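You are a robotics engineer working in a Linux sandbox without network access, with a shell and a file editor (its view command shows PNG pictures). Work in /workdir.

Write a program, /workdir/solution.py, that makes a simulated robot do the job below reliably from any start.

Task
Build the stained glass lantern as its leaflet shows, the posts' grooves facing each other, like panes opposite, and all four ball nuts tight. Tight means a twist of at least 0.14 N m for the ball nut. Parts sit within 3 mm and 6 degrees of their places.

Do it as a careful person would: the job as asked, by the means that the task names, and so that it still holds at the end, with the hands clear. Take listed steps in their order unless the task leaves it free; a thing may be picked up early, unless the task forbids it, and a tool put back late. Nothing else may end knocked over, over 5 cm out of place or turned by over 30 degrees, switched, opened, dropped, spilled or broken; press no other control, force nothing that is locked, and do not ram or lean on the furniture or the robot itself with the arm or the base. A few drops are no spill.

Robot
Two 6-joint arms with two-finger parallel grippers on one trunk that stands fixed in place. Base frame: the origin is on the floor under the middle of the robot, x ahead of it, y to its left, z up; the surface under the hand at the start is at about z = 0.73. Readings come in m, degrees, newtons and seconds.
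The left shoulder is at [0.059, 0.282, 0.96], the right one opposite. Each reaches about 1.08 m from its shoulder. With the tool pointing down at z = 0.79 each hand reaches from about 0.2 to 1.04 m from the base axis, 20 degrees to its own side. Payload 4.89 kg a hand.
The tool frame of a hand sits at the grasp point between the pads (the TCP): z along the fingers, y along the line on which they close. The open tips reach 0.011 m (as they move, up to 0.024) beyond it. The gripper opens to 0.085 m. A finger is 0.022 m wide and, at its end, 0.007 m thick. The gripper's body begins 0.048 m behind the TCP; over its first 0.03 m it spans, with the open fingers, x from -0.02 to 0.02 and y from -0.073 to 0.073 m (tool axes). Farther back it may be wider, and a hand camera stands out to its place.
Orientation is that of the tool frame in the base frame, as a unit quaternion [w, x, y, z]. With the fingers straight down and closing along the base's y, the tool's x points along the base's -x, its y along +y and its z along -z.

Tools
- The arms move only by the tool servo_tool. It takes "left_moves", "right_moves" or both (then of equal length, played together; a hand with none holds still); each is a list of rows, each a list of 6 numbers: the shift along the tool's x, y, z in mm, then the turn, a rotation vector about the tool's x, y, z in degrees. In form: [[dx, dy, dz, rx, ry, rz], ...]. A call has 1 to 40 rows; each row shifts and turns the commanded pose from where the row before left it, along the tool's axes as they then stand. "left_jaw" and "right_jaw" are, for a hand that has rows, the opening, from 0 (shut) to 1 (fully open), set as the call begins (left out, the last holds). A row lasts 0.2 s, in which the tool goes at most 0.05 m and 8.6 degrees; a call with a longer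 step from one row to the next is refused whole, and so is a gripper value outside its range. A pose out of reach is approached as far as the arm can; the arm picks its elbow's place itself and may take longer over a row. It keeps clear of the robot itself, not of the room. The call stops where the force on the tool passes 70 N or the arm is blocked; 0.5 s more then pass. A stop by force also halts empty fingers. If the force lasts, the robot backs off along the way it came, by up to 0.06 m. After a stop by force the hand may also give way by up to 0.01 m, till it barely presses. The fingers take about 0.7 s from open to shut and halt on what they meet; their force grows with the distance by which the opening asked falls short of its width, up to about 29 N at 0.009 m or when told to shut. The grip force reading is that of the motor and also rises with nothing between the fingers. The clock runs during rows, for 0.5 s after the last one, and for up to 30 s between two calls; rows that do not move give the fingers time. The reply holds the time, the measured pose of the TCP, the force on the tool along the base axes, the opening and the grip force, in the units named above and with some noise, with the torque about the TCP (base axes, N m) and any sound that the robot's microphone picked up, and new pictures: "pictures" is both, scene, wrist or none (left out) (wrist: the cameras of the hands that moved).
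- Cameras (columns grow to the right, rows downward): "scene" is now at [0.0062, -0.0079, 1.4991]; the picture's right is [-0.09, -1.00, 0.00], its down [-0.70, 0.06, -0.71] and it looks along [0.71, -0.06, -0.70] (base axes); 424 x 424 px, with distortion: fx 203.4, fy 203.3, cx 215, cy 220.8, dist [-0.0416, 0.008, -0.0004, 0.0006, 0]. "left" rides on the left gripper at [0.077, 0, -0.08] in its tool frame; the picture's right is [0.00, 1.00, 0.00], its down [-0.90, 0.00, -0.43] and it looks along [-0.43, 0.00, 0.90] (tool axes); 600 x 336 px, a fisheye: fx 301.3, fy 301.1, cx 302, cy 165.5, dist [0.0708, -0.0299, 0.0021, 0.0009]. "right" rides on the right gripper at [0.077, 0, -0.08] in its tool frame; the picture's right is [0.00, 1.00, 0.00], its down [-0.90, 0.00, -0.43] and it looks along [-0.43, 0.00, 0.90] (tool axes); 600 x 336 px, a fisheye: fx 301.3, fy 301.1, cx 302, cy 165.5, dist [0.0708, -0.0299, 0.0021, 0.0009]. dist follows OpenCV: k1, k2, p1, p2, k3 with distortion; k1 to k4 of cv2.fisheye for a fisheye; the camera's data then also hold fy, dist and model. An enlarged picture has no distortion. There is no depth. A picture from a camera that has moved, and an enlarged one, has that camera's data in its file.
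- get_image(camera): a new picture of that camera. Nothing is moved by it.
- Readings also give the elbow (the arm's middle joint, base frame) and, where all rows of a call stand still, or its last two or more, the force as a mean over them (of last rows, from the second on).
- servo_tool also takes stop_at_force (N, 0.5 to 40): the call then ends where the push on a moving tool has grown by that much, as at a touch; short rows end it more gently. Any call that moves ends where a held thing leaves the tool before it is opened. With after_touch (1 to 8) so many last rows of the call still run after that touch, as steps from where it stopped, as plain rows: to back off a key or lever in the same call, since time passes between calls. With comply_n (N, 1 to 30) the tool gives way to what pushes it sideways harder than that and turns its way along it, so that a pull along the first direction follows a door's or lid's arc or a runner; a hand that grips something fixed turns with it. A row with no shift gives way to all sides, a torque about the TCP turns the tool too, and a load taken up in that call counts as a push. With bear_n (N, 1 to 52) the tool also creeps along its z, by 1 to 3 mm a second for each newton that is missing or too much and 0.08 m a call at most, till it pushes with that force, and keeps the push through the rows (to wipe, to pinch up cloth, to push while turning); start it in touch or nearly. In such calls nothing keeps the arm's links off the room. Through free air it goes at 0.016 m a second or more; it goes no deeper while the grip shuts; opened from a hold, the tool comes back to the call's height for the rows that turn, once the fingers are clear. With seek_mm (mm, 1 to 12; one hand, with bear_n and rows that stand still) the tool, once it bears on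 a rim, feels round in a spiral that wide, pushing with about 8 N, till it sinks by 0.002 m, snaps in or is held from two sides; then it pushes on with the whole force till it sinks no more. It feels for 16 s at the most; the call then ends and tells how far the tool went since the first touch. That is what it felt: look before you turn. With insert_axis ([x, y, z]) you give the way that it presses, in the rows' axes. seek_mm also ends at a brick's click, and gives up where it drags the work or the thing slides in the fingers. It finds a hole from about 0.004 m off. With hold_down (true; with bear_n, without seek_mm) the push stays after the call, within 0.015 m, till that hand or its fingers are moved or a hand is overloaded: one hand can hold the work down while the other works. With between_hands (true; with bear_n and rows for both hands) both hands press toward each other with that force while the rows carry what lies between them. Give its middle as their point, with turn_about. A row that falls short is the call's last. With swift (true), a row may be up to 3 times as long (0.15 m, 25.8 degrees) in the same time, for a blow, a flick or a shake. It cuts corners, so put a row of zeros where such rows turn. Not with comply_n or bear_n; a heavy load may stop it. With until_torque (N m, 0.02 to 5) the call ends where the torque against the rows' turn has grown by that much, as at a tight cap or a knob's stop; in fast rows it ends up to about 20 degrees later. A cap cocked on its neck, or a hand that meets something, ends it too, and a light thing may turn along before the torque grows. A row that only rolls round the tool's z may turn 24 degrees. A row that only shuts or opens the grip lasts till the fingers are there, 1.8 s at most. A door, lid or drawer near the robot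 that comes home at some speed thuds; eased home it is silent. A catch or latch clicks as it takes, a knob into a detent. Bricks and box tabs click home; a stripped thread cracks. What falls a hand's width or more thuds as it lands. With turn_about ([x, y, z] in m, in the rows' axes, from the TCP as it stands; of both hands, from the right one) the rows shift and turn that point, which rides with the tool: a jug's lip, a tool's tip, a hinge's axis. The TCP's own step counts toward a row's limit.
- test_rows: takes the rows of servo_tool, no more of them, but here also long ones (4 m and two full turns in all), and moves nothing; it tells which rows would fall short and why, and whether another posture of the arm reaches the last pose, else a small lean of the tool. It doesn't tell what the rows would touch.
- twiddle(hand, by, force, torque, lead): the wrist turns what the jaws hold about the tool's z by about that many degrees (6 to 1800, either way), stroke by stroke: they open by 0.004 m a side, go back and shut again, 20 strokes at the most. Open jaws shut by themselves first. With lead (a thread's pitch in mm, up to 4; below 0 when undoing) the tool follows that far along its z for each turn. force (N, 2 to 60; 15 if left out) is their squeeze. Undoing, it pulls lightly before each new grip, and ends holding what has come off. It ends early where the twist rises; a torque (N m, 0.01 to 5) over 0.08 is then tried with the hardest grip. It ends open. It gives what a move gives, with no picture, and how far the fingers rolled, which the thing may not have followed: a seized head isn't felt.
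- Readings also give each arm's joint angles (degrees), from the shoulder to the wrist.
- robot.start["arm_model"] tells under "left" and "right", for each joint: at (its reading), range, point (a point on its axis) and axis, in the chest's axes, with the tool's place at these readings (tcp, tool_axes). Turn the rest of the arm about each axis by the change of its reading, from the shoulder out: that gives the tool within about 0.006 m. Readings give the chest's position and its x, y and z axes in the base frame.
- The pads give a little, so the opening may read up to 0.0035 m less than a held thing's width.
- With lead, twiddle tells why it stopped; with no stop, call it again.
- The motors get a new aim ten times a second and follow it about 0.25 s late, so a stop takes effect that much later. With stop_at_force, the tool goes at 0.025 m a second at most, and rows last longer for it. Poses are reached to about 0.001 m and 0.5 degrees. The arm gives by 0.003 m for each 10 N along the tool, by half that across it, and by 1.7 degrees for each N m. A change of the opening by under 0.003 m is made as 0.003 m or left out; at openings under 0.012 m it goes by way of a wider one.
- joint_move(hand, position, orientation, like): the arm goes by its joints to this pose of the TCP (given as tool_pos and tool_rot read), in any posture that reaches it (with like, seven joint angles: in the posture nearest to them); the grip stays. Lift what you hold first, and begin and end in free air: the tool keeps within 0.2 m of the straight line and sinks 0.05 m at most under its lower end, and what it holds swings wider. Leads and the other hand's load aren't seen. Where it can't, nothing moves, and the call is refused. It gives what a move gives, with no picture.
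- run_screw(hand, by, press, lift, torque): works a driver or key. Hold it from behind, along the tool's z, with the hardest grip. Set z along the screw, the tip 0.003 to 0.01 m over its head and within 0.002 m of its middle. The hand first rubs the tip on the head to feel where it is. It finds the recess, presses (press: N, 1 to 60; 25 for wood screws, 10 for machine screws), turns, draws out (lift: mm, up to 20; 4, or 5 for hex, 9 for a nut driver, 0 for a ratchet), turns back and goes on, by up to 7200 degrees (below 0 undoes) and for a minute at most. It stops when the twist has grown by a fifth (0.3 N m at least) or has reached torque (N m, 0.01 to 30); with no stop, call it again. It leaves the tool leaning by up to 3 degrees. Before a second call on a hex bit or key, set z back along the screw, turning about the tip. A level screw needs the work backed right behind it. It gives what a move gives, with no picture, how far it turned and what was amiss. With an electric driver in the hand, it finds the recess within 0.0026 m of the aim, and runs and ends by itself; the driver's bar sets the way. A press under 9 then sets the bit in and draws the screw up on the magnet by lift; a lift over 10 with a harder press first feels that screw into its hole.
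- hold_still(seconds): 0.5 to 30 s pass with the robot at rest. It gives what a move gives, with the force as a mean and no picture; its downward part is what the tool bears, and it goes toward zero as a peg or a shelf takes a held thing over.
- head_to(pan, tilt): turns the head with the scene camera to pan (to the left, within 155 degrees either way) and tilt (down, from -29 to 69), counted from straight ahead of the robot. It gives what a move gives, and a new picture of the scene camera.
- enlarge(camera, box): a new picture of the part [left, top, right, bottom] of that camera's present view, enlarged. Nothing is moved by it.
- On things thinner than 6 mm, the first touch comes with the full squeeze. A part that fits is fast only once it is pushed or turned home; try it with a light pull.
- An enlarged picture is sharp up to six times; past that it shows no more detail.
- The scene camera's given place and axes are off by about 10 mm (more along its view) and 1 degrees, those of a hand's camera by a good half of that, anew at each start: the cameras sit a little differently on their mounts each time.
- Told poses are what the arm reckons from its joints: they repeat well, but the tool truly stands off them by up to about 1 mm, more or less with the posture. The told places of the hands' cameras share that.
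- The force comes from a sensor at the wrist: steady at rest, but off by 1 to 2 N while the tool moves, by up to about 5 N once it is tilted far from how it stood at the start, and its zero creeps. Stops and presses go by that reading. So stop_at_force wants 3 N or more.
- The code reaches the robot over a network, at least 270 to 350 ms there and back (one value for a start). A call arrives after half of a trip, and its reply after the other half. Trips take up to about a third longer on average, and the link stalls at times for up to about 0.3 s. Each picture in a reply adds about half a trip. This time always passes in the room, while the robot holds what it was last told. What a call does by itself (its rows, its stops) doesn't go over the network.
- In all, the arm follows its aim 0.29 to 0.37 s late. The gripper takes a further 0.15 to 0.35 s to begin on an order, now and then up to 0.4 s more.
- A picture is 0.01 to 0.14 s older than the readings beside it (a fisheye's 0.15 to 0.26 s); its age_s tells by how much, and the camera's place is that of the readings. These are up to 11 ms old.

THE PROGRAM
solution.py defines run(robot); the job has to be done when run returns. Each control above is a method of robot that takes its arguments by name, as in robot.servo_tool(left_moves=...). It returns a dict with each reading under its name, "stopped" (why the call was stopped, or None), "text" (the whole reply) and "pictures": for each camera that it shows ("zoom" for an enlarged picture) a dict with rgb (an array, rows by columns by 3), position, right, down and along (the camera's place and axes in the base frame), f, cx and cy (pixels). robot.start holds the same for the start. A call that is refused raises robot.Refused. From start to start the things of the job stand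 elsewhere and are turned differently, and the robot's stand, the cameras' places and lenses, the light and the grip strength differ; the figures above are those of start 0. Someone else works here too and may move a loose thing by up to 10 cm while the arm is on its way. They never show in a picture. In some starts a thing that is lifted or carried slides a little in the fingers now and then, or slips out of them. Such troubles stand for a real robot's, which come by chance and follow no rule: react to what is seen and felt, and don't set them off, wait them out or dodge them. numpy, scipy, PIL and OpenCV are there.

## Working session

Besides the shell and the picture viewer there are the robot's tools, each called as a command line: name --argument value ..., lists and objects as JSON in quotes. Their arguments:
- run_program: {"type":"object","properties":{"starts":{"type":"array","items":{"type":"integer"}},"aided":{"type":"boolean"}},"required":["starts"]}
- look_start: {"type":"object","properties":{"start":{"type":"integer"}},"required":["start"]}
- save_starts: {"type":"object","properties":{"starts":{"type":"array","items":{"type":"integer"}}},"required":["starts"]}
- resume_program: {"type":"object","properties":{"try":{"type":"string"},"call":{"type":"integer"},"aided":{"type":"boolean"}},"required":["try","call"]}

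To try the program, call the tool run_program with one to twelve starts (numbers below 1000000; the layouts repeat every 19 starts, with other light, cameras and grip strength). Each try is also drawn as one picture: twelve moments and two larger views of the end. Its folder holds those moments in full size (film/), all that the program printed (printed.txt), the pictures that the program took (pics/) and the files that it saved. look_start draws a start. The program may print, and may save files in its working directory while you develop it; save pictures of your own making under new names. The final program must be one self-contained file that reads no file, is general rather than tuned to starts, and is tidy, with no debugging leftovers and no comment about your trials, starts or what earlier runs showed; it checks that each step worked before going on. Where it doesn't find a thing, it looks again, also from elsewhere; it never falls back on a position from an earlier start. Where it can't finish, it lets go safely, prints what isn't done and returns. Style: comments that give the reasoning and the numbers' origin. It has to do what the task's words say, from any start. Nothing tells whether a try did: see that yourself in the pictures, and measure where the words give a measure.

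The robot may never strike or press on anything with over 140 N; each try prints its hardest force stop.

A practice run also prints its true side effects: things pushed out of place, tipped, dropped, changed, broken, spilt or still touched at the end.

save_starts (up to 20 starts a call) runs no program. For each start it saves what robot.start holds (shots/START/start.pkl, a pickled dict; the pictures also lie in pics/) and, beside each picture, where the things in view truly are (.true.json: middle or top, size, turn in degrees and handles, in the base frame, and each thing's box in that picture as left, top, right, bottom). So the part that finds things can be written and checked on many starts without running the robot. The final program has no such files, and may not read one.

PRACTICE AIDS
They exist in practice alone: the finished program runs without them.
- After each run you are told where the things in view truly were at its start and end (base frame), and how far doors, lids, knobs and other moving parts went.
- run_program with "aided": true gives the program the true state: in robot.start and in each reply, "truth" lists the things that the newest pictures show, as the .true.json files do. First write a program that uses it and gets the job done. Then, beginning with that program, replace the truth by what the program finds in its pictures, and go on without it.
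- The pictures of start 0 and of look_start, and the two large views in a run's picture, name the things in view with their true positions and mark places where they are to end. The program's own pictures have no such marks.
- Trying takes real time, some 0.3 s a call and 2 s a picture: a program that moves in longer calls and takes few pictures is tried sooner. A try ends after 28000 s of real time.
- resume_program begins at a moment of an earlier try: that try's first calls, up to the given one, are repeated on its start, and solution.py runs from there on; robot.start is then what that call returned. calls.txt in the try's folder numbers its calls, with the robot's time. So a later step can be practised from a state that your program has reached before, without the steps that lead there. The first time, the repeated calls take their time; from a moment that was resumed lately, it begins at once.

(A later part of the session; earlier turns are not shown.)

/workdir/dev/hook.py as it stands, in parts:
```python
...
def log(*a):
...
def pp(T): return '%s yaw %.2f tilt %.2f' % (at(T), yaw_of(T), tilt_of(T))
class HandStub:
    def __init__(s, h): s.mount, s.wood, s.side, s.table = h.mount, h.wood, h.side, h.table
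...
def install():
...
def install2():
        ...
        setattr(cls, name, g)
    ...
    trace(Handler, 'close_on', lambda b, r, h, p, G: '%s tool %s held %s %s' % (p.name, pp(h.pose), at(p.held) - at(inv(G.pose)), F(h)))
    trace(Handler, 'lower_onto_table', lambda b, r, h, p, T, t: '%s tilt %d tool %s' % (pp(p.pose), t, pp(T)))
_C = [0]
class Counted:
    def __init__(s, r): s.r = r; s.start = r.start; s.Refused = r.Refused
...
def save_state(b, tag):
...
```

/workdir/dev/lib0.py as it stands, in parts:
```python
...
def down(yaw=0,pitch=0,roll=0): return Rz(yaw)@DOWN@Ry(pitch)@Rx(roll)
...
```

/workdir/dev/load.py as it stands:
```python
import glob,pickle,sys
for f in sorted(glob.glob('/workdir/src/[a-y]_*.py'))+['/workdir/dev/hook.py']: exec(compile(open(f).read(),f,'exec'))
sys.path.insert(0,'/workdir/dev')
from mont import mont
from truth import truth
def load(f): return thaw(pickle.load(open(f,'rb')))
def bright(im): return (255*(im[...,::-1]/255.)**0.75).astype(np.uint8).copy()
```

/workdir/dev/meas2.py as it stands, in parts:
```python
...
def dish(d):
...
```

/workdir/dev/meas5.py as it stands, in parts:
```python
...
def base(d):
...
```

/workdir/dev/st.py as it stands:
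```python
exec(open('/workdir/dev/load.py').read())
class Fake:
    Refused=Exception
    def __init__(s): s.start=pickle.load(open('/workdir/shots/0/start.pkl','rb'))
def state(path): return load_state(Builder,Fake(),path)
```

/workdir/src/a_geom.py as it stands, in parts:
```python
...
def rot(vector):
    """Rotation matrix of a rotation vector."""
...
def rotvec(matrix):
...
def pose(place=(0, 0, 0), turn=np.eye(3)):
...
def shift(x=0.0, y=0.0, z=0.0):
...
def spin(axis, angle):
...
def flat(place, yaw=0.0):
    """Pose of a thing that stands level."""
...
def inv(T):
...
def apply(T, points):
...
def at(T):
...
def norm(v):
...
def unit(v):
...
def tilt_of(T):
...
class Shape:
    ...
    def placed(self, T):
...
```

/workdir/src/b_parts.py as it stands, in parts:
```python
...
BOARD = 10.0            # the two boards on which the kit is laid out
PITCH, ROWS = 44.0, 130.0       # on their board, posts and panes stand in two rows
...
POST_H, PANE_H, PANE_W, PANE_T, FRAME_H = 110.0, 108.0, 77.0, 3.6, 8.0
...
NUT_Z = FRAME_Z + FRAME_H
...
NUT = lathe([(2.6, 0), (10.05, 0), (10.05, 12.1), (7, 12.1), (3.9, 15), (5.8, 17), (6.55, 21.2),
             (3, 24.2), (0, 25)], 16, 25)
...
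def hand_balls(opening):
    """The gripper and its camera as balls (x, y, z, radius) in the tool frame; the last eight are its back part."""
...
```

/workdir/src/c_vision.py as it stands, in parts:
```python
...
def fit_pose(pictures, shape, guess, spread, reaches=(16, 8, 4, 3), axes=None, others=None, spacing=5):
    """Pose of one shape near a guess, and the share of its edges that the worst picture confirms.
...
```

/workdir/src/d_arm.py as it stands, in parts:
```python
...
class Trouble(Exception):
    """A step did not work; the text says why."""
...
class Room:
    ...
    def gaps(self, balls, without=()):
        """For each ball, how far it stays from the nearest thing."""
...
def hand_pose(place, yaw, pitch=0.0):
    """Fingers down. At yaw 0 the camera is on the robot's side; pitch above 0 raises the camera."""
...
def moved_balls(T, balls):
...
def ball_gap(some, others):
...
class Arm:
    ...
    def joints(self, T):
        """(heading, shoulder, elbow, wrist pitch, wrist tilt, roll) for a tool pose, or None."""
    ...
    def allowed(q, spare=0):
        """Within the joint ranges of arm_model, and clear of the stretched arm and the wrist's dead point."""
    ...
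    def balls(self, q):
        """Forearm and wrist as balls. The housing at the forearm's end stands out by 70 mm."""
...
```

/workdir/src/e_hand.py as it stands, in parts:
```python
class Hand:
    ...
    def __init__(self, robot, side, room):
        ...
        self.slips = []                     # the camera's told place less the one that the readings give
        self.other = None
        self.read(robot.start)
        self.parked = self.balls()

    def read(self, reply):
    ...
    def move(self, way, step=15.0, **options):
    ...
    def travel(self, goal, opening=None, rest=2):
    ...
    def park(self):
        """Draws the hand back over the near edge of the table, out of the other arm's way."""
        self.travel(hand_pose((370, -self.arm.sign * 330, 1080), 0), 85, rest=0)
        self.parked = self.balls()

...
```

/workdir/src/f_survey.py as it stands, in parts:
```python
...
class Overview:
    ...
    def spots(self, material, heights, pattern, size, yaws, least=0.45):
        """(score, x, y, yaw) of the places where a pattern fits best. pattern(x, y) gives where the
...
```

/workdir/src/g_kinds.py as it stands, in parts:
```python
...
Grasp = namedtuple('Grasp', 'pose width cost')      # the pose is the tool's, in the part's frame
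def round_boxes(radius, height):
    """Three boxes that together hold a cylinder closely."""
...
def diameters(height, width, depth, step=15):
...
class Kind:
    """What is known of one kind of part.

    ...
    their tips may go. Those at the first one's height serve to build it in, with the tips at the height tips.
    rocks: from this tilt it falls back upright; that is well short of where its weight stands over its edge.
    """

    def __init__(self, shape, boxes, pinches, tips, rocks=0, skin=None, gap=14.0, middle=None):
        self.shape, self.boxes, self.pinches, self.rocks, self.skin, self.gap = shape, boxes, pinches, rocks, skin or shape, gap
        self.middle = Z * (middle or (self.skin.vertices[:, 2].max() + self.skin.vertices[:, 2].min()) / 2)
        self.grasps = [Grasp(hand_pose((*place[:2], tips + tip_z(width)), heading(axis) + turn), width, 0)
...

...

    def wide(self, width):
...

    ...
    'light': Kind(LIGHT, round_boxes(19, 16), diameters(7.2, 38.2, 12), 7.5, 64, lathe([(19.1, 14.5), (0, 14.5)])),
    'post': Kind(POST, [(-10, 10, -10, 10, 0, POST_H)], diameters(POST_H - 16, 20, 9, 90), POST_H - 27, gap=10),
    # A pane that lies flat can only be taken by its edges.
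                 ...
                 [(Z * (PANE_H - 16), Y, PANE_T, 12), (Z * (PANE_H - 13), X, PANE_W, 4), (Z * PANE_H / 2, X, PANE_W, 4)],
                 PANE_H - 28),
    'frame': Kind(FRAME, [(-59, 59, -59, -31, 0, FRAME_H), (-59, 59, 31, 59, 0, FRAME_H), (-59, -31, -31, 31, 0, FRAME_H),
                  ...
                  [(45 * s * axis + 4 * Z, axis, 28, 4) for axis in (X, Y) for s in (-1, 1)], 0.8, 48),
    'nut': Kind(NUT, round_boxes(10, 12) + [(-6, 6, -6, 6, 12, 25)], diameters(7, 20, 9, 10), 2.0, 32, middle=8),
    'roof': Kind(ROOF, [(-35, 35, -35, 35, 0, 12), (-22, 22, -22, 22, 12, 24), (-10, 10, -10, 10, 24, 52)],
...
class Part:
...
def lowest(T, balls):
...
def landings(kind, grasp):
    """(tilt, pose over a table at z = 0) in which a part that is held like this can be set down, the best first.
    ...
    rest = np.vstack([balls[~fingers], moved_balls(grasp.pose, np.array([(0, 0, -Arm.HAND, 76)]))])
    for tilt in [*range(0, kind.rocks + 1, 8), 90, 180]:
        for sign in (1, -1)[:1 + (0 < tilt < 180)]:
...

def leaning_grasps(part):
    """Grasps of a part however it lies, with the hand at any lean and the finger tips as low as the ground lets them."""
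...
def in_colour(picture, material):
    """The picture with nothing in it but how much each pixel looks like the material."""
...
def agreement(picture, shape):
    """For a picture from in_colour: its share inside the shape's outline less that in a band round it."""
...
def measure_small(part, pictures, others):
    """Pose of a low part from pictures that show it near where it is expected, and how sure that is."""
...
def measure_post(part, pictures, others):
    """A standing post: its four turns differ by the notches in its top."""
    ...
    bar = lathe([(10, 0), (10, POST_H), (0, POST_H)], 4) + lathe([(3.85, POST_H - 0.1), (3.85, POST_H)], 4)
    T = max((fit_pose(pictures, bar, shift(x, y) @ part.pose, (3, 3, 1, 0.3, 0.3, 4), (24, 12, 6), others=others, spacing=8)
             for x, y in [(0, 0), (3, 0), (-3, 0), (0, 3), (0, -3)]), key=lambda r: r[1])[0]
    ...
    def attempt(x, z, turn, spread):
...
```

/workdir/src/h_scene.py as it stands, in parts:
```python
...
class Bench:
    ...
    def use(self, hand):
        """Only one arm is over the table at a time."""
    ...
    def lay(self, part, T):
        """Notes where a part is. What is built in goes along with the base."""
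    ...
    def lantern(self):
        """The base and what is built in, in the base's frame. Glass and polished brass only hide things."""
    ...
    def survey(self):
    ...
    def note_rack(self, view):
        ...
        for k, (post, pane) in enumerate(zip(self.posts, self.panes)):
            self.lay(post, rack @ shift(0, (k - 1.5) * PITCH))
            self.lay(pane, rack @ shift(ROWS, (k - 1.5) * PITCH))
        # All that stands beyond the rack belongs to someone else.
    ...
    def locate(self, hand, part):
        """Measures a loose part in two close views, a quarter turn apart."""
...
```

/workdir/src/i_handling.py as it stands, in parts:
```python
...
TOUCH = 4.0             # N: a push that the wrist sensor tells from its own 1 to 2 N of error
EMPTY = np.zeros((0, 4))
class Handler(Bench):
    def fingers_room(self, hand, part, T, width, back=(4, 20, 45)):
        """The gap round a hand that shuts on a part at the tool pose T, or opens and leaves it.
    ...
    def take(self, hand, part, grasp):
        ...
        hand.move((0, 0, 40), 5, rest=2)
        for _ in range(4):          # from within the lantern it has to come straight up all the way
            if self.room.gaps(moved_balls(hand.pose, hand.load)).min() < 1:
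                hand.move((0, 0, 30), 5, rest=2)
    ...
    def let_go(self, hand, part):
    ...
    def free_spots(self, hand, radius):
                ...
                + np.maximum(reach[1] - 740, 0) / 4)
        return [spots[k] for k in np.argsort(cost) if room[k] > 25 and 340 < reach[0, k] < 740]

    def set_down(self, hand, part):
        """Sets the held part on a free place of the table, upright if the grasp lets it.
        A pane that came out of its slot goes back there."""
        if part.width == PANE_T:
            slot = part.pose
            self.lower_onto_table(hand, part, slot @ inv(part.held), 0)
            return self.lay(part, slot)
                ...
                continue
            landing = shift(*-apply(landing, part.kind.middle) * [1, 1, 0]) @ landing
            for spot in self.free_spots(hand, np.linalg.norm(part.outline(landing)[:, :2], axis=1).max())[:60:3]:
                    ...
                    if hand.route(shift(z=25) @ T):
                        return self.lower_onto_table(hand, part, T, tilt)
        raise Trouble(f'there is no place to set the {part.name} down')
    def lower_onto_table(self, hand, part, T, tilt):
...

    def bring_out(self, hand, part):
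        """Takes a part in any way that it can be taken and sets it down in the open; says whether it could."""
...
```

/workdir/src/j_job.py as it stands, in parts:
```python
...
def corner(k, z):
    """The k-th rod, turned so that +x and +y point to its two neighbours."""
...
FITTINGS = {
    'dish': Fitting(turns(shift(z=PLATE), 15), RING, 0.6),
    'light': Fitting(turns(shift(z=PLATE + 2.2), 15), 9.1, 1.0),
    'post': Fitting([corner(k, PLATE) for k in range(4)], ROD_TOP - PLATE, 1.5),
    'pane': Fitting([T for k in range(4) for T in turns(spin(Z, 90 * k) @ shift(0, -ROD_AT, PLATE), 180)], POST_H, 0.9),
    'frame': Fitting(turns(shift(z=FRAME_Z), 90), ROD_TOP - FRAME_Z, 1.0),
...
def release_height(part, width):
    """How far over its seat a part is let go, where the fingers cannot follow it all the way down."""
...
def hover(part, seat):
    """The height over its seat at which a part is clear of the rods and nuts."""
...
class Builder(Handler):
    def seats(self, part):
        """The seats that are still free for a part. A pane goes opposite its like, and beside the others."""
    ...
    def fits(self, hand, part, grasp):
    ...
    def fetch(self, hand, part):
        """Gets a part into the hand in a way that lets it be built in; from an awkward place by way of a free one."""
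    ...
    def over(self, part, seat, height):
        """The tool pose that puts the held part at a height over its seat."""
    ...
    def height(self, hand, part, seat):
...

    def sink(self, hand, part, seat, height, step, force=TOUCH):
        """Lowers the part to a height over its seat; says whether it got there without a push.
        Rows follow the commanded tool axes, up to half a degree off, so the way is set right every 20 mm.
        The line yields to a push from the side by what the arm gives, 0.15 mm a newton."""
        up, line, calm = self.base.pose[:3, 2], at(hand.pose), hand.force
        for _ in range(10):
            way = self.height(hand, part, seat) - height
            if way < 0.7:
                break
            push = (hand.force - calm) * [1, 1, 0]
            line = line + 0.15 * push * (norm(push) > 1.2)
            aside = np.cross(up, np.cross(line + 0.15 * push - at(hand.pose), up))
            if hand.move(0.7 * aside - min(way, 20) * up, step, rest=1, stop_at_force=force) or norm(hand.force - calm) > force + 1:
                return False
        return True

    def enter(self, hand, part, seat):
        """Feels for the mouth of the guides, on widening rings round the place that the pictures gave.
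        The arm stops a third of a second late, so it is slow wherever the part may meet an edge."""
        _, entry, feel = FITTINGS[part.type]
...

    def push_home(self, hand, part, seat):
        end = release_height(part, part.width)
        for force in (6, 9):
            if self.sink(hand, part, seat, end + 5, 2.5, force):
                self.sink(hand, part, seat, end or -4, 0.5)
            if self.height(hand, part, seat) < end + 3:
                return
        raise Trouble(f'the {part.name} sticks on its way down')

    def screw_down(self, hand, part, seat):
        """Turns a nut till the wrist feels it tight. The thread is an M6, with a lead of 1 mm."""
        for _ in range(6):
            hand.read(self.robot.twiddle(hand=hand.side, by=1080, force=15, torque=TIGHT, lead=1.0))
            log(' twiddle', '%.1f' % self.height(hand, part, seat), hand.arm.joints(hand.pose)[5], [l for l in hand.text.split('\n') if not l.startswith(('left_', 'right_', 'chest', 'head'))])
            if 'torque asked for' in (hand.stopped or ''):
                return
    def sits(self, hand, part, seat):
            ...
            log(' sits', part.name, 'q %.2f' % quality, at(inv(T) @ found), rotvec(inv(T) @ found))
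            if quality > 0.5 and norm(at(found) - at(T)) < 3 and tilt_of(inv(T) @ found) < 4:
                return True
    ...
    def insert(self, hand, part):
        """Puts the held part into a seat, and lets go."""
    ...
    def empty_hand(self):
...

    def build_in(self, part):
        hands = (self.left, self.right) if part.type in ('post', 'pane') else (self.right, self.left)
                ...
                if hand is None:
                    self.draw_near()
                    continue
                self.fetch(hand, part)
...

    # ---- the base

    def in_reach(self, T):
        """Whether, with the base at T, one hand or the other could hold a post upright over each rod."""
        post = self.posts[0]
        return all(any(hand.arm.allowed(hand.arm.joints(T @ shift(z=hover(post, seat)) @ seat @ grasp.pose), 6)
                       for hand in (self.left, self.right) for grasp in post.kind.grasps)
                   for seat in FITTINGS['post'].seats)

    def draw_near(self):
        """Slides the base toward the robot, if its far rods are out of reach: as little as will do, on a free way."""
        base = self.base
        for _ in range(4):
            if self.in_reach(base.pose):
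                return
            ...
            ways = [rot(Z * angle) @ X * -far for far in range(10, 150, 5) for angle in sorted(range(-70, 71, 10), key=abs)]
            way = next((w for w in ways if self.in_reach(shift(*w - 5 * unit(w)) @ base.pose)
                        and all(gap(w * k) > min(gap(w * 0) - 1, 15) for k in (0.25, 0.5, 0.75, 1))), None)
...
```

```bash
cd /workdir; grep -A22 '##### post 3' runs/016_start2/log.txt | cut -c1-170; grep -A12 '##### pane 4' runs/016_start3/log.txt | cut -c1-170;  grep -B1 -A6 '##### dish' runs/016_start0/log.txt | cut -c1-170; grep -A5 '##### light' runs/016_start0/log.txt | cut -c1-170; grep -A6 '##### nut 3' runs/016_start0/log.txt | cut -c1-170
```

```text
##### post 3
measure post 3 [495.69 115.95 740.71] yaw 102.57 tilt 0.09 q 0.86 moved [-3.74  0.43  0.71] 0.2s
 follow post 3 q 0.85 [ 0.02 -0.29 -0.77] [0.09 0.07 0.09]
 close_on #216 post 3 tool [496.2 114.7 846.7] yaw 102.18 tilt 179.89 held [0.86 0.   0.02] F [ 0.2 -0.2  0. ] T [ 0. 50. 10.] open 20.0 
 held post 3 q 0.90 [-0.51 -0.66  1.23] [ 0.38  0.51 -0.14] open 20.0
TROUBLE post 3 it slipped out of the fingers [ 496.6   15.9 1050.6] yaw 67.41 tilt 179.77
 spot post 3 [446.6  -57.86 748.  ] yaw 60.00 tilt 90.00
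measure post 3 [448.51 -54.37 731.63] yaw 29.51 tilt 76.96 q 0.61 moved [  1.92   3.49 -16.37] 0.6s
 follow post 3 q 0.84 [-1.53  1.03  0.08] [ 0.01  0.02 -1.05]
 close_on #234 post 3 tool [492.3  31.1 770.3] yaw -124.96 tilt 156.70 held [-0.36  0.    0.38] F [-0.4 -0.5 -0.8] T [ 20. -20. -10.] open 20.0 
 held post 3 q 0.82 [-0.   -0.25  0.42] [ 0.    0.2  -0.03] open 20.0
 held post 3 q 0.90 [ 3.8   0.19 -4.53] [-0.05  3.26  0.12] open 20.0
 lower_onto_table #242 [332.62  53.86 730.79] yaw 59.56 tilt 0.00 tilt 0 tool [325.36  41.45 833.7 ] yaw -120.05 tilt 124.96
measure post 3 [331.08  51.62 730.76] yaw -30.96 tilt 0.64 q 0.30 moved [-1.54 -2.24 -0.03] 0.1s
 spot post 3 [322.62  49.86 730.  ] yaw 90.00 tilt 0.00
measure post 3 [329.27  48.42 731.01] yaw 177.84 tilt 0.05 q 0.23 moved [ 6.65 -1.43  1.01] 0.1s
 spot post 3 [324.62  53.86 730.  ] yaw 90.00 tilt 0.00
measure post 3 [324.88  49.03 727.66] yaw -85.20 tilt 0.14 q 0.32 moved [ 0.25 -4.83 -2.34] 0.1s
 spot post 3 [326.62  53.86 730.  ] yaw 90.00 tilt 0.00
measure post 3 [324.38  55.12 730.8 ] yaw -91.51 tilt 0.43 q 0.28 moved [-2.24  1.26  0.8 ] 0.1s
 spot post 3 [334.62  53.86 730.  ] yaw 90.00 tilt 0.00
measure post 3 [334.61  51.28 731.01] yaw -177.70 tilt 0.24 q 0.32 moved [-0.01 -2.58  1.01] 0.1s
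TROUBLE post 3 the post 3 was not recognised [ 329.6   70.3 1008.9] yaw 109.89 tilt 177.96
##### pane 4
measure pane 4 [851.84 284.38 740.27] yaw -2.84 tilt 0.90 q 0.84 moved [ 0.53  2.04 -0.36] 0.3s
 follow pane 4 q 0.84 [0.53 0.42 0.13] [ 0.56 -0.15 -0.18]
 close_on #491 pane 4 tool [851.6 285.2 846. ] yaw -93.24 tilt 179.42 held [0.06 0.   0.98] F [0.3 0.4 2.9] T [-60.  20. -10.] open 77.2 
 held pane 4 q 0.90 [3.15 0.67 0.11] [-0.15  2.23  0.03] open 77.2
TROUBLE pane 4 there is no place to set the pane 4 down [851.1 284.4 885.3] yaw -93.24 tilt 179.42
TROUBLE pane 4 there is no place to set the pane 4 down [851.1 284.4 885.3] yaw -93.24 tilt 179.42
TROUBLE pane 4 there is no place to set the pane 4 down [851.1 284.4 885.3] yaw -93.24 tilt 179.42
TROUBLE pane 4 there is no place to set the pane 4 down [851.1 284.4 885.3] yaw -93.24 tilt 179.42
TROUBLE pane 4 there is no place to set the pane 4 down [851.1 284.4 885.3] yaw -93.24 tilt 179.42
TROUBLE pane 4 there is no place to set the pane 4 down [851.1 284.4 885.3] yaw -93.24 tilt 179.42
TROUBLE pane 4 there is no place to set the pane 4 down [851.1 284.4 885.3] yaw -93.24 tilt 179.42
TROUBLE pane 4 there is no place to set the pane 4 down [851.1 284.4 885.3] yaw -93.24 tilt 179.42
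== state survey call 45
##### dish
measure dish [538.68 -66.31 730.36] yaw 0.60 tilt 0.15 q 0.83 moved [-1.32 -0.31 -5.99] 0.4s
 follow dish q 0.89 [ 0.14 -0.32 -0.33] [-0.29 -0.17 -0.04]
 close_on #54 dish tool [539.  -66.  756.3] yaw 135.59 tilt 179.77 held [-0.24  0.    0.56] F [0.2 0.4 0.3] T [-80.  30.  10.] open 45.5 
 held dish q 0.83 [-0.1  -0.15 -0.1 ] [ 0.15 -0.15 -0.08] open 45.5
TROUBLE dish it slipped out of the fingers [620.6 -49.4 950.4] yaw 154.12 tilt 179.64
 spot dish [562.77 -55.77 736.35] yaw 0.00 tilt 0.00
##### light
measure light [865.98  27.23 731.34] yaw 0.46 tilt 2.19 q 0.75 moved [-0.02 -0.77 -2.16] 0.3s
 follow light q 0.75 [ 0.06 -0.04  1.2 ] [-0.01 -0.14  0.02]
 close_on #97 light tool [866.4  26.7 755.3] yaw 90.17 tilt 178.44 held [ 0.34  0.   -0.36] F [-0.5  0.2  0.3] T [-10. -60. -10.] open 38.0 
 held light q 0.82 [ 0.03 -0.02 -0.48] [-1.02 -1.36  0.02] open 38.0
 held light q 0.81 [ 0.08 -0.03 -0.05] [-0.01  0.05 -0.05] open 38.0
##### nut 3
measure nut 3 [ 928.04 -233.48  738.89] yaw -35.29 tilt 90.07 q 0.73 moved [4.04 6.52 3.89] 0.2s
measure nut 3 [ 928.54 -232.21  741.22] yaw -34.95 tilt 90.08 q 0.70 moved [0.5  1.27 2.34] 0.2s
TROUBLE nut 3 neither hand can get at the nut 3 [ 852.6 -159.6  921.9] yaw 129.50 tilt 153.77
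measure nut 3 [ 927.99 -233.62  738.63] yaw -35.45 tilt 89.63 q 0.69 moved [-0.55 -1.41 -2.59] 0.2s
measure nut 3 [ 928.54 -232.26  741.57] yaw -35.18 tilt 90.21 q 0.71 moved [0.56 1.36 2.94] 0.2s
TROUBLE nut 3 neither hand can get at the nut 3 [ 852.3 -160.5  921.9] yaw 129.92 tilt 153.84
```

```bash
cd /workdir; ls runs/016_start2/ov | tail -n +24 | head -30 | tr '\n' ' '; echo; ls runs/016_start0/ov | tail -5; grep -A16 '##### light' runs/016_start0/log.txt | tail -11| cut -c1-150;  python3 dev/mont.py view/a.png 4 0.55 $(ls runs/016_start2/ov/*spot.jpg | head -2) $(ls runs/016_start2/ov/*_post3.jpg | grep -v -e _f_ -e _h_ | sed -n 3,6p) $(ls runs/016_start0/ov/*nut3.jpg | head -2)
```

```text
023_lantern.jpg 024_f_light.jpg 025_post1.jpg 026_post1.jpg 027_f_post1.jpg 028_h_post1.jpg 029_lantern.jpg 030_h_post1.jpg 031_h_post1.jpg 032_lantern.jpg 033_lantern.jpg 034_f_post1.jpg 035_post2.jpg 036_post2.jpg 037_f_post2.jpg 038_h_post2.jpg 039_lantern.jpg 040_h_post2.jpg 041_h_post2.jpg 042_lantern.jpg 043_lantern.jpg 044_f_post2.jpg 045_post3.jpg 046_post3.jpg 047_f_post3.jpg 048_h_post3.jpg 049_spot.jpg 050_spot.jpg 051_post3.jpg 052_post3.jpg 
228_nut3.jpg
229_nut3.jpg
230_nut3.jpg
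231_nut3.jpg
232_nut3.jpg
 lower_onto_table #105 [ 454.92 -185.52  731.6 ] yaw 0.19 tilt 0.00 tilt 0 tool [ 454.24 -184.57  755.11] yaw 90.01 tilt 178.97
measure light [ 454.24 -186.06  731.62] yaw -0.31 tilt 0.18 q 0.88 moved [-0.68 -0.54  0.02] 0.3s
 follow light q 0.99 [-0.2   0.07 -0.21] [-0.03  0.11  0.2 ]
!! close_on the fingers missed the light
TROUBLE light the fingers missed the light [ 454.1 -185.9  806.5] yaw 89.84 tilt 179.74
measure light [ 454.24 -186.06  731.62] yaw -0.31 tilt 0.18 q 0.00 moved [0. 0. 0.] 0.0s
 spot light [ 460.22 -280.02  733.5 ] yaw 0.00 tilt 0.00
measure light [ 461.17 -279.72  730.95] yaw -0.45 tilt 0.39 q 0.97 moved [ 0.95  0.3  -2.55] 0.3s
 follow light q 0.99 [-0.   -0.15  0.4 ] [-0.14  0.16  0.31]
 close_on #138 light tool [ 461.4 -279.9  761.2] yaw 134.72 tilt 179.89 held [0.22 0.   0.03] F [-0.5  0.4  0.5] T [-70. -70.  20.] open 38.0 
 held light q 0.68 [ 0.19 -0.19 -0.43] [-0.27  1.23  0.01] open 38.0
```

View /workdir/view/a.png

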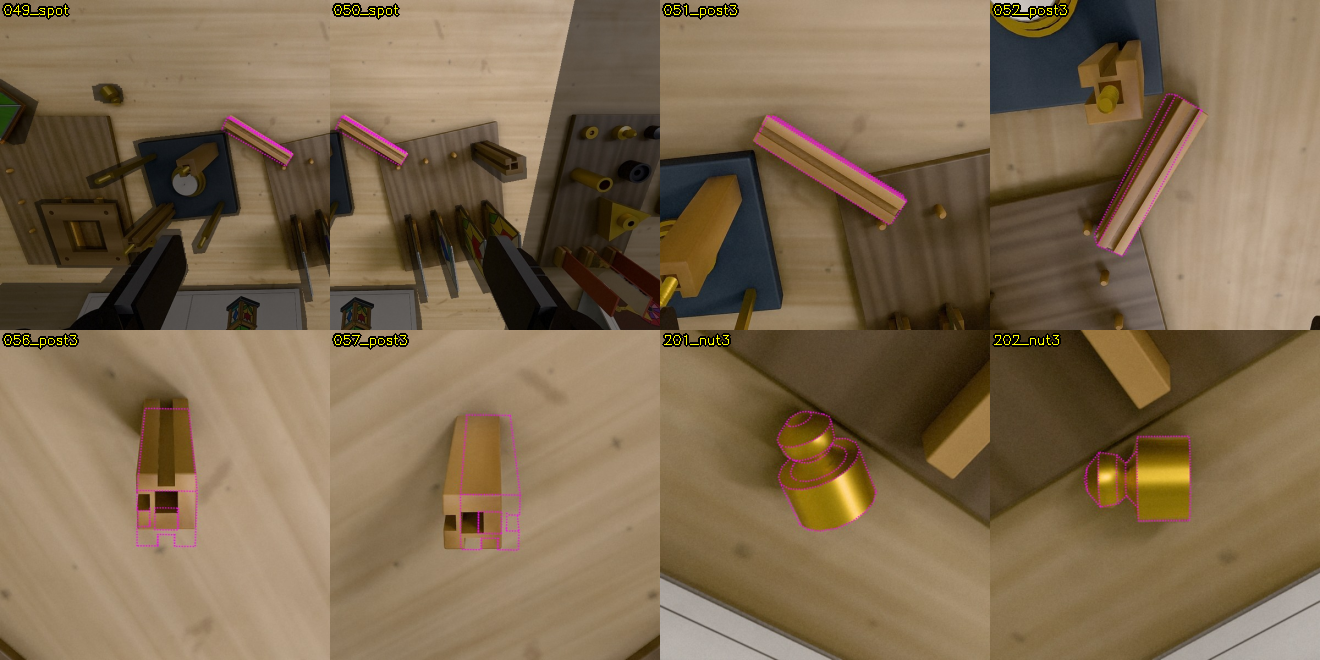

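```bash
cd /workdir; grep -e '^ close_on' -e slid runs/016_start3/log.txt | cut -c1-100; cat > dev/q1.py <<'E'
exec(open('/workdir/dev/st.py').read())
def why(h,T,opening,without=(),load=EMPTY):
    q=h.arm.joints(T)
    if not h.arm.allowed(q): return 'joints %s'%q
    own=moved_balls(T,hand_balls(round(opening))); links=h.arm.balls(q); out=[]
    for name in h.room.things:
        if h.room.things[name] and name not in without:
            rest=tuple(n for n in h.room.things if n!=name)
            out.append((round(h.room.gaps(own,rest).min(),1),name,'hand')); out.append((round(h.room.gaps(links,rest).min()-10,1),name,'links'))
    out.append((round(ball_gap(np.vstack([own[-8:],links]),h.other.parked)-25,1),'other','')) 
    return sorted(out)[:2]
E
cat > dev/q2.py <<'E'
exec(open('/workdir/dev/q1.py').read())
b=state('runs/016_start3/state/pane3.pkl'); p=b.panes[3]
print(b.active.side, at(b.base.pose))
for h in (b.left,b.right):
  for seat in b.seats(p)[:1]:
    for g in p.kind.grasps:
        T=b.base.pose@seat@g.pose
        print(h.side,at(T),why(h,shift(z=hover(p,seat))@T,4),why(h,T,4))
b=state('runs/016_start0/state/post2.pkl'); h=b.left
for z in (877,950,1000,1050):
    print(why(h,hand_pose((452,-159,z),70),20))
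print(b.right.parked[-9:], b.room.things['leaflet 0'][0])
E
python3 dev/q2.py
```

```text
 close_on #59 base tool [839.4 -20.7 772.1] yaw 85.22 tilt 179.74 held [-0.89  0.   -0.12] F [-4.8 -
 slid [-64.01  11.29  -0.  ] F [ 1.2 -1.9  0.4] T [ 50.  80. 120.] open 54.0 
 close_on #77 dish tool [ 715.4 -311.6  762.1] yaw -89.21 tilt 163.98 held [-0.62  0.    0.36] F [-0
 close_on #111 light tool [ 815.  -130.7  760.9] yaw -62.82 tilt 163.52 held [ 0.16  0.   -0.02] F [
 close_on #128 light tool [ 549.8 -233.2  762.7] yaw -165.75 tilt 179.74 held [-0.18  0.    0.96] F 
 close_on #158 post 1 tool [714.3 156.6 845.5] yaw -92.92 tilt 179.89 held [ 0.24  0.   -0.38] F [ 0
 close_on #203 post 2 tool [716.7 200.5 845.6] yaw -92.92 tilt 179.84 held [ 0.02  0.   -0.08] F [-0
 close_on #248 post 3 tool [718.8 243.3 846.4] yaw 86.76 tilt 179.66 held [-0.02  0.    0.38] F [ 0.
 close_on #290 post 4 tool [721.3 288.1 848.2] yaw -93.24 tilt 179.59 held [-0.25  0.    0.45] F [0.
 close_on #309 post 4 tool [551.  126.8 836.3] yaw -109.54 tilt 179.89 held [0.2  0.   0.29] F [ 0.4
 close_on #370 pane 1 tool [844.4 150.4 843. ] yaw 177.71 tilt 179.19 held [-0.6   0.   -0.13] F [ 0
 close_on #405 pane 2 tool [846.8 194.8 843.7] yaw 178.05 tilt 179.01 held [-0.21  0.   -0.25] F [ 0
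 close_on #448 pane 3 tool [849.1 240.5 843.2] yaw 177.48 tilt 178.97 held [-0.13  0.   -0.47] F [ 0
 close_on #491 pane 4 tool [851.6 285.2 846. ] yaw -93.24 tilt 179.42 held [0.06 0.   0.98] F [0.3 0
left [776.64 -10.8  730.24]
left [821.67 -13.97 855.98] joints [ -20.91   67.43    5.24    0.03   -0.03 -106.82] [(np.float64(19.6), 'post 3', 'hand'), (np.float64(19.6), 'post 4', 'hand')]
left [821.67 -13.97 855.98] joints [-20.91  67.43   5.24   0.03  -0.03  73.18] [(np.float64(19.6), 'post 3', 'hand'), (np.float64(19.6), 'post 4', 'hand')]
right [821.67 -13.97 855.98] [(np.float64(99.1), 'base', 'hand'), (np.float64(114.7), 'post 4', 'hand')] [(np.float64(19.6), 'post 3', 'hand'), (np.float64(19.6), 'post 4', 'hand')]
right [821.67 -13.97 855.98] [(np.float64(99.1), 'base', 'hand'), (np.float64(114.7), 'post 4', 'hand')] [(np.float64(19.6), 'post 3', 'hand'), (np.float64(19.6), 'post 4', 'hand')]
[(np.float64(30.7), 'other', ''), (np.float64(123.3), 'table', 'hand')]
[(np.float64(17.9), 'other', ''), (np.float64(165.9), 'trunk', 'links')]
[(np.float64(-3.0), 'other', ''), (np.float64(167.3), 'trunk', 'links')]
[(np.float64(-8.8), 'other', ''), (np.float64(168.5), 'trunk', 'links')]
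[[-136.62 -392.06 1335.9    80.  ]
 [ -20.26 -408.6  1331.73   48.  ]
 [  57.31 -419.63 1328.95   48.  ]
 [ 134.88 -430.66 1326.17   48.  ]
 [ 193.06 -438.93 1324.08   48.  ]
 [ 251.23 -447.2  1322.     72.  ]
 [ 260.62 -381.21 1322.     48.  ]
 [ 270.   -315.23 1322.     62.  ]
 [ 369.   -329.3  1322.     62.  ]] (array([[   1.  ,   -0.01,    0.  , 1100.86],
       [   0.01,    1.  ,    0.  ,  -74.87],
       [   0.  ,    0.  ,    1.  ,  770.  ],
       [   0.  ,    0.  ,    0.  ,    1.  ]]), array([126.5 , 213.13,  40.  ]))
```

```bash
cd /workdir; cat > dev/ed.py <<'E'
def edit(name, *pairs):
    import glob
    p = glob.glob(f'/workdir/src/{name}_*.py')[0]; s = open(p).read()
    for old, new in zip(pairs[::2], pairs[1::2]):
        if isinstance(old, tuple):
            a = s.index(old[0]); b = s.index(old[1], a + 1) if old[1] else len(s); s = s[:a] + new + s[b:]
        else:
            assert s.count(old) == 1, (s.count(old), old); s = s.replace(old, new)
    open(p, 'w').write(s)
E
python3 - <<'E'
import sys; sys.path.insert(0,'/workdir/dev')
from ed import edit
edit('g',
"""    rocks: from this tilt it falls back upright; that is well short of where its weight stands over its edge.
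""","""    rocks: from this tilt it falls back upright; that is well short of where its weight stands over its edge.
    lies: the other tilts at which it can be laid down.
""",
("    def __init__(self, shape, boxes, pinches","        self.middle ="),
"""    def __init__(self, shape, boxes, pinches, tips, rocks=0, skin=None, gap=14.0, middle=None, lies=(90, 180)):
        self.shape, self.boxes, self.pinches, self.skin, self.gap = shape, boxes, pinches, skin or shape, gap
        self.rocks, self.tilts = rocks, [*range(0, rocks + 1, 8), *lies]
""",
"POST_H - 27, gap=10),","POST_H - 27, gap=10, lies=[90]),",
"                 PANE_H - 28),","                 PANE_H - 28, rocks=-1, lies=[90]),",
"""    'nut': Kind(NUT, round_boxes(10, 12) + [(-6, 6, -6, 6, 12, 25)], diameters(7, 20, 9, 10), 2.0, 32, middle=8),""",
"""    # A nut that has rolled against something can still be taken by its ends.
    'nut': Kind(NUT, round_boxes(10, 12) + [(-6, 6, -6, 6, 12, 25)], diameters(7, 20, 9, 10) + [(Z * 12.5, Z, 25, 9)],
                2.0, 32, middle=8),""",
("    for tilt in [*range(0, kind.rocks + 1, 8), 90, 180]:","def leaning_grasps"),
"""    if abs(grasp.pose[2, 1]) > 0.5:         # held by its ends
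        options = [(90, hand_pose((0, 0, 0), 0) @ inv(grasp.pose))]
    else:
        options = [(tilt, spin(grasp.pose[:3, 1], sign * tilt)) for tilt in kind.tilts for sign in (1, -1)[:1 + (0 < tilt < 180)]]
    for tilt, T in options:
        T = shift(z=0.7 - lowest(T, body)) @ T
        if lowest(T, rest) > 3 and (T @ grasp.pose)[2, 2] < -0.05:
            yield tilt, T


""",
"""    T = max((fit_pose(pictures, bar, shift(x, y) @ part.pose,""",
"""    guess = part.pose
    if part.astray:
        plain = [in_colour(p, 'beech') for p in pictures]
        guess = max((flat((*at(part.pose)[:2] + (x, y), pictures[0].hand.table + z), yaw)
                     for x in range(-14, 15, 4) for y in range(-14, 15, 4) for z in (0, BOARD) for yaw in range(0, 90, 18)),
                    key=lambda T: sum(agreement(p, bar.placed(T)) for p in plain))
    T = max((fit_pose(pictures, bar, shift(x, y) @ guess,""",
"(3, 3, 1, 0.3, 0.3, 4), (24, 12, 6), others=others, spacing=8)","(3, 3, 1, 0.3, 0.3, 5), (24, 12, 6), others=others, spacing=8)",
)
edit('e', "hand_pose((370, -self.arm.sign * 330, 1080), 0), 85, rest=0)", "self.parking, 85, rest=0)",
"        self.other = None\n", "        self.parking = hand_pose((320, -self.arm.sign * 340, 1100), 0)\n        self.other = None\n")
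edit('h', "rack @ shift(0, (k - 1.5) * PITCH)", "rack @ shift(0, (1.5 - k) * PITCH)", "rack @ shift(ROWS, (k - 1.5) * PITCH)", "rack @ shift(ROWS, (1.5 - k) * PITCH)")
edit('i',
"""        return [spots[k] for k in np.argsort(cost) if room[k] > 25 and 340 < reach[0, k] < 740]
""","""        apart = np.min([np.linalg.norm((spots - at(h.parking))[:, :2], axis=1) for h in (hand, hand.other)], axis=0)
        return [spots[k] for k in np.argsort(cost + np.maximum(280 - apart, 0)) if room[k] > 25 and 340 < reach[0, k] < 740]
""",
("    def set_down(self","            landing = shift("),
'''    def set_down(self, hand, part):
        """Sets the held part on a free place of the table, upright if the grasp lets it.
        If there is none, or if it is a pane out of its slot, it goes back to where it was taken."""
        grasp = Grasp(inv(part.held), part.width, 0)
        for tilt, landing in landings(part.kind, grasp) if part.width != PANE_T else ():
''',
("                        return self.lower_onto_table(hand, part, T, tilt)","    def bring_out"),
'''                        self.lower(hand, part, T)
                        return self.note_landing(hand, part, tilt)
        home = part.pose
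        self.lower(hand, part, home @ grasp.pose)
        self.lay(part, home)

    def lower(self, hand, part, T):
        """Takes the held part to the tool pose T, the last millimetres by feel, and lets go."""
        hand.travel(shift(z=25) @ T)
        if not hand.move((0, 0, -20), 3, stop_at_force=TOUCH):
            hand.move((0, 0, -8), 0.5, stop_at_force=3)
        self.let_go(hand, part)
        hand.line(hand.pose @ shift(z=-45), 10)

    def note_landing(self, hand, part, tilt):
        if tilt <= part.kind.rocks:
            upright = rot(unit(np.cross(part.pose[:3, 2], Z)) * tilt_of(part.pose)) @ part.pose[:3, :3]
            part.pose = pose((*apply(part.pose, part.kind.middle)[:2], hand.table), upright)
        part.astray = True
        self.lay(part, part.pose)

''')
edit('j',
("    def sink(self","    def enter("),
'''    def sink(self, hand, part, seat, height, step, force=TOUCH):
        """Lowers the part to a height over its seat; says whether it got there without a push.
        The tool strays by half a degree, so every 20 mm the part's foot is set back on its line and its lean
        is taken out. The line yields to a push from the side by what the arm gives, 0.15 mm a newton."""
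        up, line, calm = self.base.pose[:3, 2], at(hand.pose @ part.held), hand.force
        for _ in range(10):
            way, foot = self.height(hand, part, seat) - height, at(hand.pose @ part.held)
            if way < 0.7:
                break
            push = (hand.force - calm) * [1, 1, 0]
            line = line + 0.15 * push * (norm(push) > 1.2)
            aside = np.cross(up, np.cross(line + 0.15 * push - foot, up))
            lean = rotvec(self.over(part, seat, 0) @ inv(hand.pose))
            goal = pose(foot + 0.7 * aside - min(way, 20) * up, rot(0.7 * lean * (norm(lean) > 0.25))) @ shift(*-foot) @ hand.pose
            if hand.line(goal, step, rest=1, stop_at_force=force) or norm(hand.force - calm) > force + 1:
                return False
        return True

''',
("    def push_home(","    def screw_down("),
'''    def push_home(self, hand, part, seat):
        """Pushes harder where the part binds, but not while it pushes sideways: 6 N up there tip the lantern."""
        end, calm = release_height(part, part.width), hand.force
        for force in (6, 9, 13, 17):
            if self.sink(hand, part, seat, end + 5, 2.5, force):
                self.sink(hand, part, seat, end or -4, 0.5)
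            if self.height(hand, part, seat) < end + 3:
                return
            if norm((hand.force - calm)[:2]) > 4:
                break
        raise Trouble(f'the {part.name} sticks on its way down')

''',
"norm(at(found) - at(T)) < 3 and","norm((at(found) - at(T)) * [1, 1, 0.6]) < 3 and",
("    def build_in(self","    # ---- the base"),
'''    def attempt(self, part):
        """One try at building a part in."""
        self.empty_hand()
        for pane in self.panes if part.type == 'pane' else ():
            if pane.colours is None:
                self.locate(self.use(self.left), pane)
        self.draw_near()
        hands = (self.left, self.right) if part.type in ('post', 'pane') else (self.right, self.left)
        for hand in hands:
            if any(self.fits(hand, part, grasp) for grasp in part.kind.grasps):
                self.fetch(hand, part)
                return self.insert(hand, part)
        raise Trouble(f'neither hand has room at the place of the {part.name}')

    def build_in(self, parts):
        """Builds in like parts. One that has failed twice waits for the others, which may be in its way."""
        failures = {part: 0 for part in parts}
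        while failures:
            part = min(failures, key=lambda p: failures[p] // 2)
            if failures[part] == 7:
                raise Trouble(f'the {part.name} could not be built in')
            try:
                log('#####', part.name)
                self.attempt(part)
                del failures[part]
                save_state(self, part.name)
            except Trouble as trouble:
                print(f'{part.name}: {trouble}')
                log('TROUBLE', part.name, trouble, pp(self.active.pose))
                failures[part] += 1

''',
("    def in_reach(self","    def draw_near"),
'''    def in_reach(self, T):
        """Whether the lantern can be built with its base at T: the left hand, on whose side the panes stand, reaches
        all their seats, one hand or the other each rod, and a hand's camera can swing round each nut."""
        def reaches(hand, part, seat):
            return any(hand.arm.allowed(hand.arm.joints(T @ shift(z=hover(part, seat)) @ seat @ grasp.pose), 6)
                       for grasp in part.kind.grasps)
        swing = np.array([(*apply(corner(k, NUT_Z + 117) @ spin(Z, yaw), 85 * X), 25) for k in range(4) for yaw in range(0, 360, 30)])
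        return (all(reaches(self.left, self.panes[0], seat) for seat in FITTINGS['pane'].seats)
                and all(any(reaches(h, self.posts[0], seat) for h in (self.left, self.right)) for seat in FITTINGS['post'].seats)
                and self.room.gaps(moved_balls(T, swing)).min() > 5)

''',
"        for _ in range(4):\n            if self.in_reach(base.pose):","        for _ in range(4):\n            if self.dish.seat is not None or self.in_reach(base.pose):",
"self.in_reach(shift(*w - 5 * unit(w)) @ base.pose)","self.in_reach(shift(*w - 8 * unit(w)) @ base.pose)",
"log(' twiddle', '%.1f' % self.height(hand, part, seat), hand.arm.joints(hand.pose)[5], [l for l in hand.text.split('\\n') if not l.startswith(('left_', 'right_', 'chest', 'head'))])",
"log(' twiddle', '%.1f %d' % (self.height(hand, part, seat), hand.arm.joints(hand.pose)[5]), [l for l in hand.text.split('\\n') if not l.startswith(('left_', 'right_', 'chest', 'head', 'time'))])",
"        for _ in range(6):\n            hand.read(self.robot.twiddle","        log(' roll', hand.arm.joints(hand.pose)[5])\n        for _ in range(6):\n            hand.read(self.robot.twiddle",
)
edit('j', "        self.draw_near()\n        hands", "        hands", "            if self.dish.seat is not None or self.in_reach(base.pose):", "            if self.in_reach(base.pose):")
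E
sed -i "s/trace(Handler, 'lower_onto_table', lambda b, r, h, p, T, t: '%s tilt %d tool %s' % (pp(p.pose), t, pp(T)))/trace(Handler, 'lower', lambda b, r, h, p, T: '%s tool %s' % (pp(p.pose), pp(T)))/" dev/hook.py
cat > dev/t6.py <<'E'
def finish(b):
    try:
        if b.dish.seat is None: b.draw_near()
        for parts in ([b.dish],[b.light],b.posts,b.panes,[b.frame],b.nuts,[b.roof]): b.build_in([p for p in parts if p.seat is None])
        print('done')
    except Trouble as t: log('END',t); print(t)
    b.empty_hand(); b.active.park()
def run(robot):
    install(); install2(); b=Builder(Counted(robot)); b.survey(); save_state(b,'survey'); finish(b)
E
cat > dev/q2.py <<'E'
exec(open('/workdir/dev/q1.py').read())
b=state('runs/016_start0/state/nut2.pkl'); h=b.right
print(h.arm.joints(h.parking), why(h,h.parking,85), h.arm.balls(h.arm.joints(h.parking))[:,1].min())
for n in b.nuts: print(n.name, n.seat is not None, pp(n.pose))
p=b.nuts[2]; R=rot(Z*-35.3)@rot(Y*90); 
fs=sorted(glob.glob('runs/016_start0/data/*m_nut3.pkl')); part,pics,oth=load(fs[0]); T,q=measure_small(part,pics,oth); b.lay(p,T); print(pp(T))
h.pose=hand_pose((800,-250,950),0); b.left.parked=moved_balls(b.left.parking,hand_balls(85))
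for g in leaning_grasps(p):
    l=next(landings(p.kind,g),(None,))[0]; T=p.pose@g.pose; r=b.fingers_room(h,p,T,g.width)
    if r>0: print(g.width,'tilt %d'%tilt_of(T),l,'%.1f'%r,why(h,T@shift(z=-4),p.kind.wide(g.width),(p.name,)))
import time
for f in sorted(glob.glob('runs/016_start2/data/*m_post3.pkl'))[2:7]:
    part,pics,oth=load(f); t=time.time(); T,q=measure_post(part,pics,oth); print(pp(T),q,time.time()-t)
b=state('runs/016_start3/state/survey.pkl'); print([ (far,[a for a in range(-70,71,10) if b.in_reach(shift(*rot(Z*a)@X*-far)@b.base.pose)]) for far in (50,60,70)])
E
python3 dev/q2.py
```

```text
[-12.23 -36.48 120.6   -0.     0.   -12.23] [(np.float64(59.9), 'walls', 'links'), (np.float64(175.0), 'walls', 'hand')] -449.0821400371413
nut 1 True [668.57 -74.4  869.28] yaw 15.73 tilt 0.46
nut 2 True [758.42 -81.11 868.56] yaw 5.73 tilt 0.46
nut 3 False [ 924. -240.  735.] yaw 0.00 tilt 0.00
nut 4 False [ 624. -252.  735.] yaw 0.00 tilt 0.00
[ 927.96 -233.43  738.88] yaw -34.90 tilt 89.91
[328.89  47.61 730.58] yaw -119.71 tilt 0.18 0.9513274431228638 0.7412841320037842
[328.75  47.64 730.42] yaw -120.11 tilt 0.13 0.8517298102378845 0.7308077812194824
[328.75  47.6  730.16] yaw -119.95 tilt 0.14 0.7917056679725647 0.7281179428100586
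[328.49  47.34 730.31] yaw -119.97 tilt 0.18 0.9271465539932251 0.6763699054718018
[328.1   47.62 730.94] yaw -119.38 tilt 0.10 0.736330509185791 0.6708905696868896
[(50, []), (60, []), (70, [])]
```

```bash
cd /workdir; cat > dev/q2.py <<'E'
exec(open('/workdir/dev/q1.py').read())
b=state('runs/016_start0/state/nut2.pkl'); h=b.right
p=b.nuts[2]
fs=sorted(glob.glob('runs/016_start0/data/*m_nut3.pkl')); part,pics,oth=load(fs[0]); T,q=measure_small(part,pics,oth); b.lay(p,T); print(pp(T))
h.pose=hand_pose((800,-250,950),0); b.left.parked=moved_balls(b.left.parking,hand_balls(85))
for g in leaning_grasps(p):
    l=next(landings(p.kind,g),(None,))[0]; T=p.pose@g.pose; r=b.fingers_room(h,p,T,g.width)
    if abs(T[2,1])<0.1: print(g.width,'tilt %d'%tilt_of(T),'z',T[:2,2],l,'%.1f'%r,str(why(h,T@shift(z=-4),p.kind.wide(g.width),(p.name,))).replace('np.float64',''))
for n in ('tray','leaflet 0','walls'): print(n,pp(b.room.things[n][0][0]),b.room.things[n][0][1])
b=state('runs/016_start3/state/survey.pkl'); print([ (far,[a for a in range(-70,71,10) if b.in_reach(shift(*rot(Z*a)@X*-far)@b.base.pose)]) for far in (75,80,90)])
E
python3 dev/q2.py | cut -c1-150
```

```text
[ 927.96 -233.43  738.88] yaw -34.90 tilt 89.91
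20 tilt 146 z [0.35 0.42] 0 -4.3 [((-5.2), 'tray', 'hand'), ((3.3), 'table', 'hand')]
20 tilt 157 z [0.26 0.28] 8 -4.9 [((-5.3), 'tray', 'hand'), ((3.7), 'table', 'hand')]
20 tilt 168 z [0.15 0.13] 16 -5.4 [((-5.1), 'tray', 'hand'), ((4.0), 'table', 'hand')]
20 tilt 176 z [ 0.04 -0.03] 24 -5.5 [((-5.0), 'tray', 'hand'), ((1.4), 'leaflet 0', 'hand')]
20 tilt 168 z [-0.07 -0.19] 90 -7.1 [((-7.1), 'leaflet 0', 'links'), ((-4.5), 'leaflet 0', 'hand')]
20 tilt 157 z [-0.17 -0.34] 90 -1000.0 joints None
20 tilt 146 z [-0.27 -0.47] 90 -1000.0 joints None
20 tilt 134 z [-0.37 -0.6 ] 90 -1000.0 joints None
20 tilt 146 z [-0.27 -0.47] 90 -1000.0 joints None
20 tilt 157 z [-0.17 -0.34] 90 -1000.0 joints None
20 tilt 168 z [-0.07 -0.19] 90 -22.3 [((-22.3), 'leaflet 0', 'hand'), ((-7.1), 'leaflet 0', 'links')]
20 tilt 176 z [ 0.04 -0.03] 90 -10.6 [((-10.6), 'leaflet 0', 'hand'), ((-5.0), 'tray', 'hand')]
20 tilt 168 z [0.15 0.13] 32 -5.4 [((-5.1), 'tray', 'hand'), ((3.0), 'leaflet 0', 'hand')]
20 tilt 157 z [0.26 0.28] 24 -4.9 [((-5.3), 'tray', 'hand'), ((3.7), 'table', 'hand')]
20 tilt 146 z [0.35 0.42] 16 -4.3 [((-5.2), 'tray', 'hand'), ((3.3), 'table', 'hand')]
20 tilt 134 z [0.44 0.56] 0 -3.6 [((-5.3), 'tray', 'hand'), ((2.7), 'table', 'hand')]
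25 tilt 146 z [-0.45  0.31] 90 -1000.0 joints None
25 tilt 157 z [-0.31  0.21] 90 -1000.0 joints None
25 tilt 168 z [-0.16  0.11] 90 -24.6 [((-24.6), 'leaflet 0', 'links'), ((-18.4), 'leaflet 0', 'hand')]
25 tilt 179 z [-0. -0.] 90 -28.5 [((-28.5), 'leaflet 0', 'hand'), ((-3.9), 'tray', 'hand')]
25 tilt 168 z [ 0.16 -0.11] 90 -10.6 [((-10.6), 'leaflet 0', 'hand'), ((-3.8), 'tray', 'hand')]
25 tilt 157 z [ 0.31 -0.22] 90 -5.1 [((-3.9), 'tray', 'hand'), ((5.1), 'table', 'hand')]
25 tilt 146 z [ 0.45 -0.31] 90 -4.7 [((-4.3), 'tray', 'hand'), ((4.7), 'table', 'hand')]
25 tilt 134 z [ 0.58 -0.41] 90 -9.0 [((-9.0), 'nut 2', 'links'), ((-6.9), 'frame', 'links')]
25 tilt 146 z [ 0.45 -0.31] 90 -4.7 [((-4.3), 'tray', 'hand'), ((4.7), 'table', 'hand')]
25 tilt 157 z [ 0.31 -0.22] 90 -5.1 [((-3.9), 'tray', 'hand'), ((5.1), 'table', 'hand')]
25 tilt 168 z [ 0.16 -0.11] 90 -5.0 [((-3.8), 'tray', 'hand'), ((5.2), 'table', 'hand')]
25 tilt 179 z [-0. -0.] 90 -5.2 [((-3.9), 'tray', 'hand'), ((5.1), 'table', 'hand')]
25 tilt 168 z [-0.16  0.11] 90 -24.6 [((-24.6), 'leaflet 0', 'links'), ((-5.9), 'leaflet 0', 'hand')]
25 tilt 157 z [-0.31  0.21] 90 -1000.0 joints None
25 tilt 146 z [-0.45  0.31] 90 -1000.0 joints None
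25 tilt 134 z [-0.58  0.4 ] 90 -1000.0 joints None
tray [ 776.5  -229.39  734.11] yaw 177.49 tilt 0.02 [135.  104.5   5. ]
leaflet 0 [1100.86  -74.87  770.  ] yaw 0.58 tilt 0.00 [126.5  213.13  40.  ]
walls [1565.5    0.  1000. ] yaw 0.00 tilt 0.00 [ 434.5 1500.  1000. ]
[(75, [-40, -30, -20]), (80, [-40, -30, -20, -10]), (90, [-40, -30, -20, -10, 0])]
```

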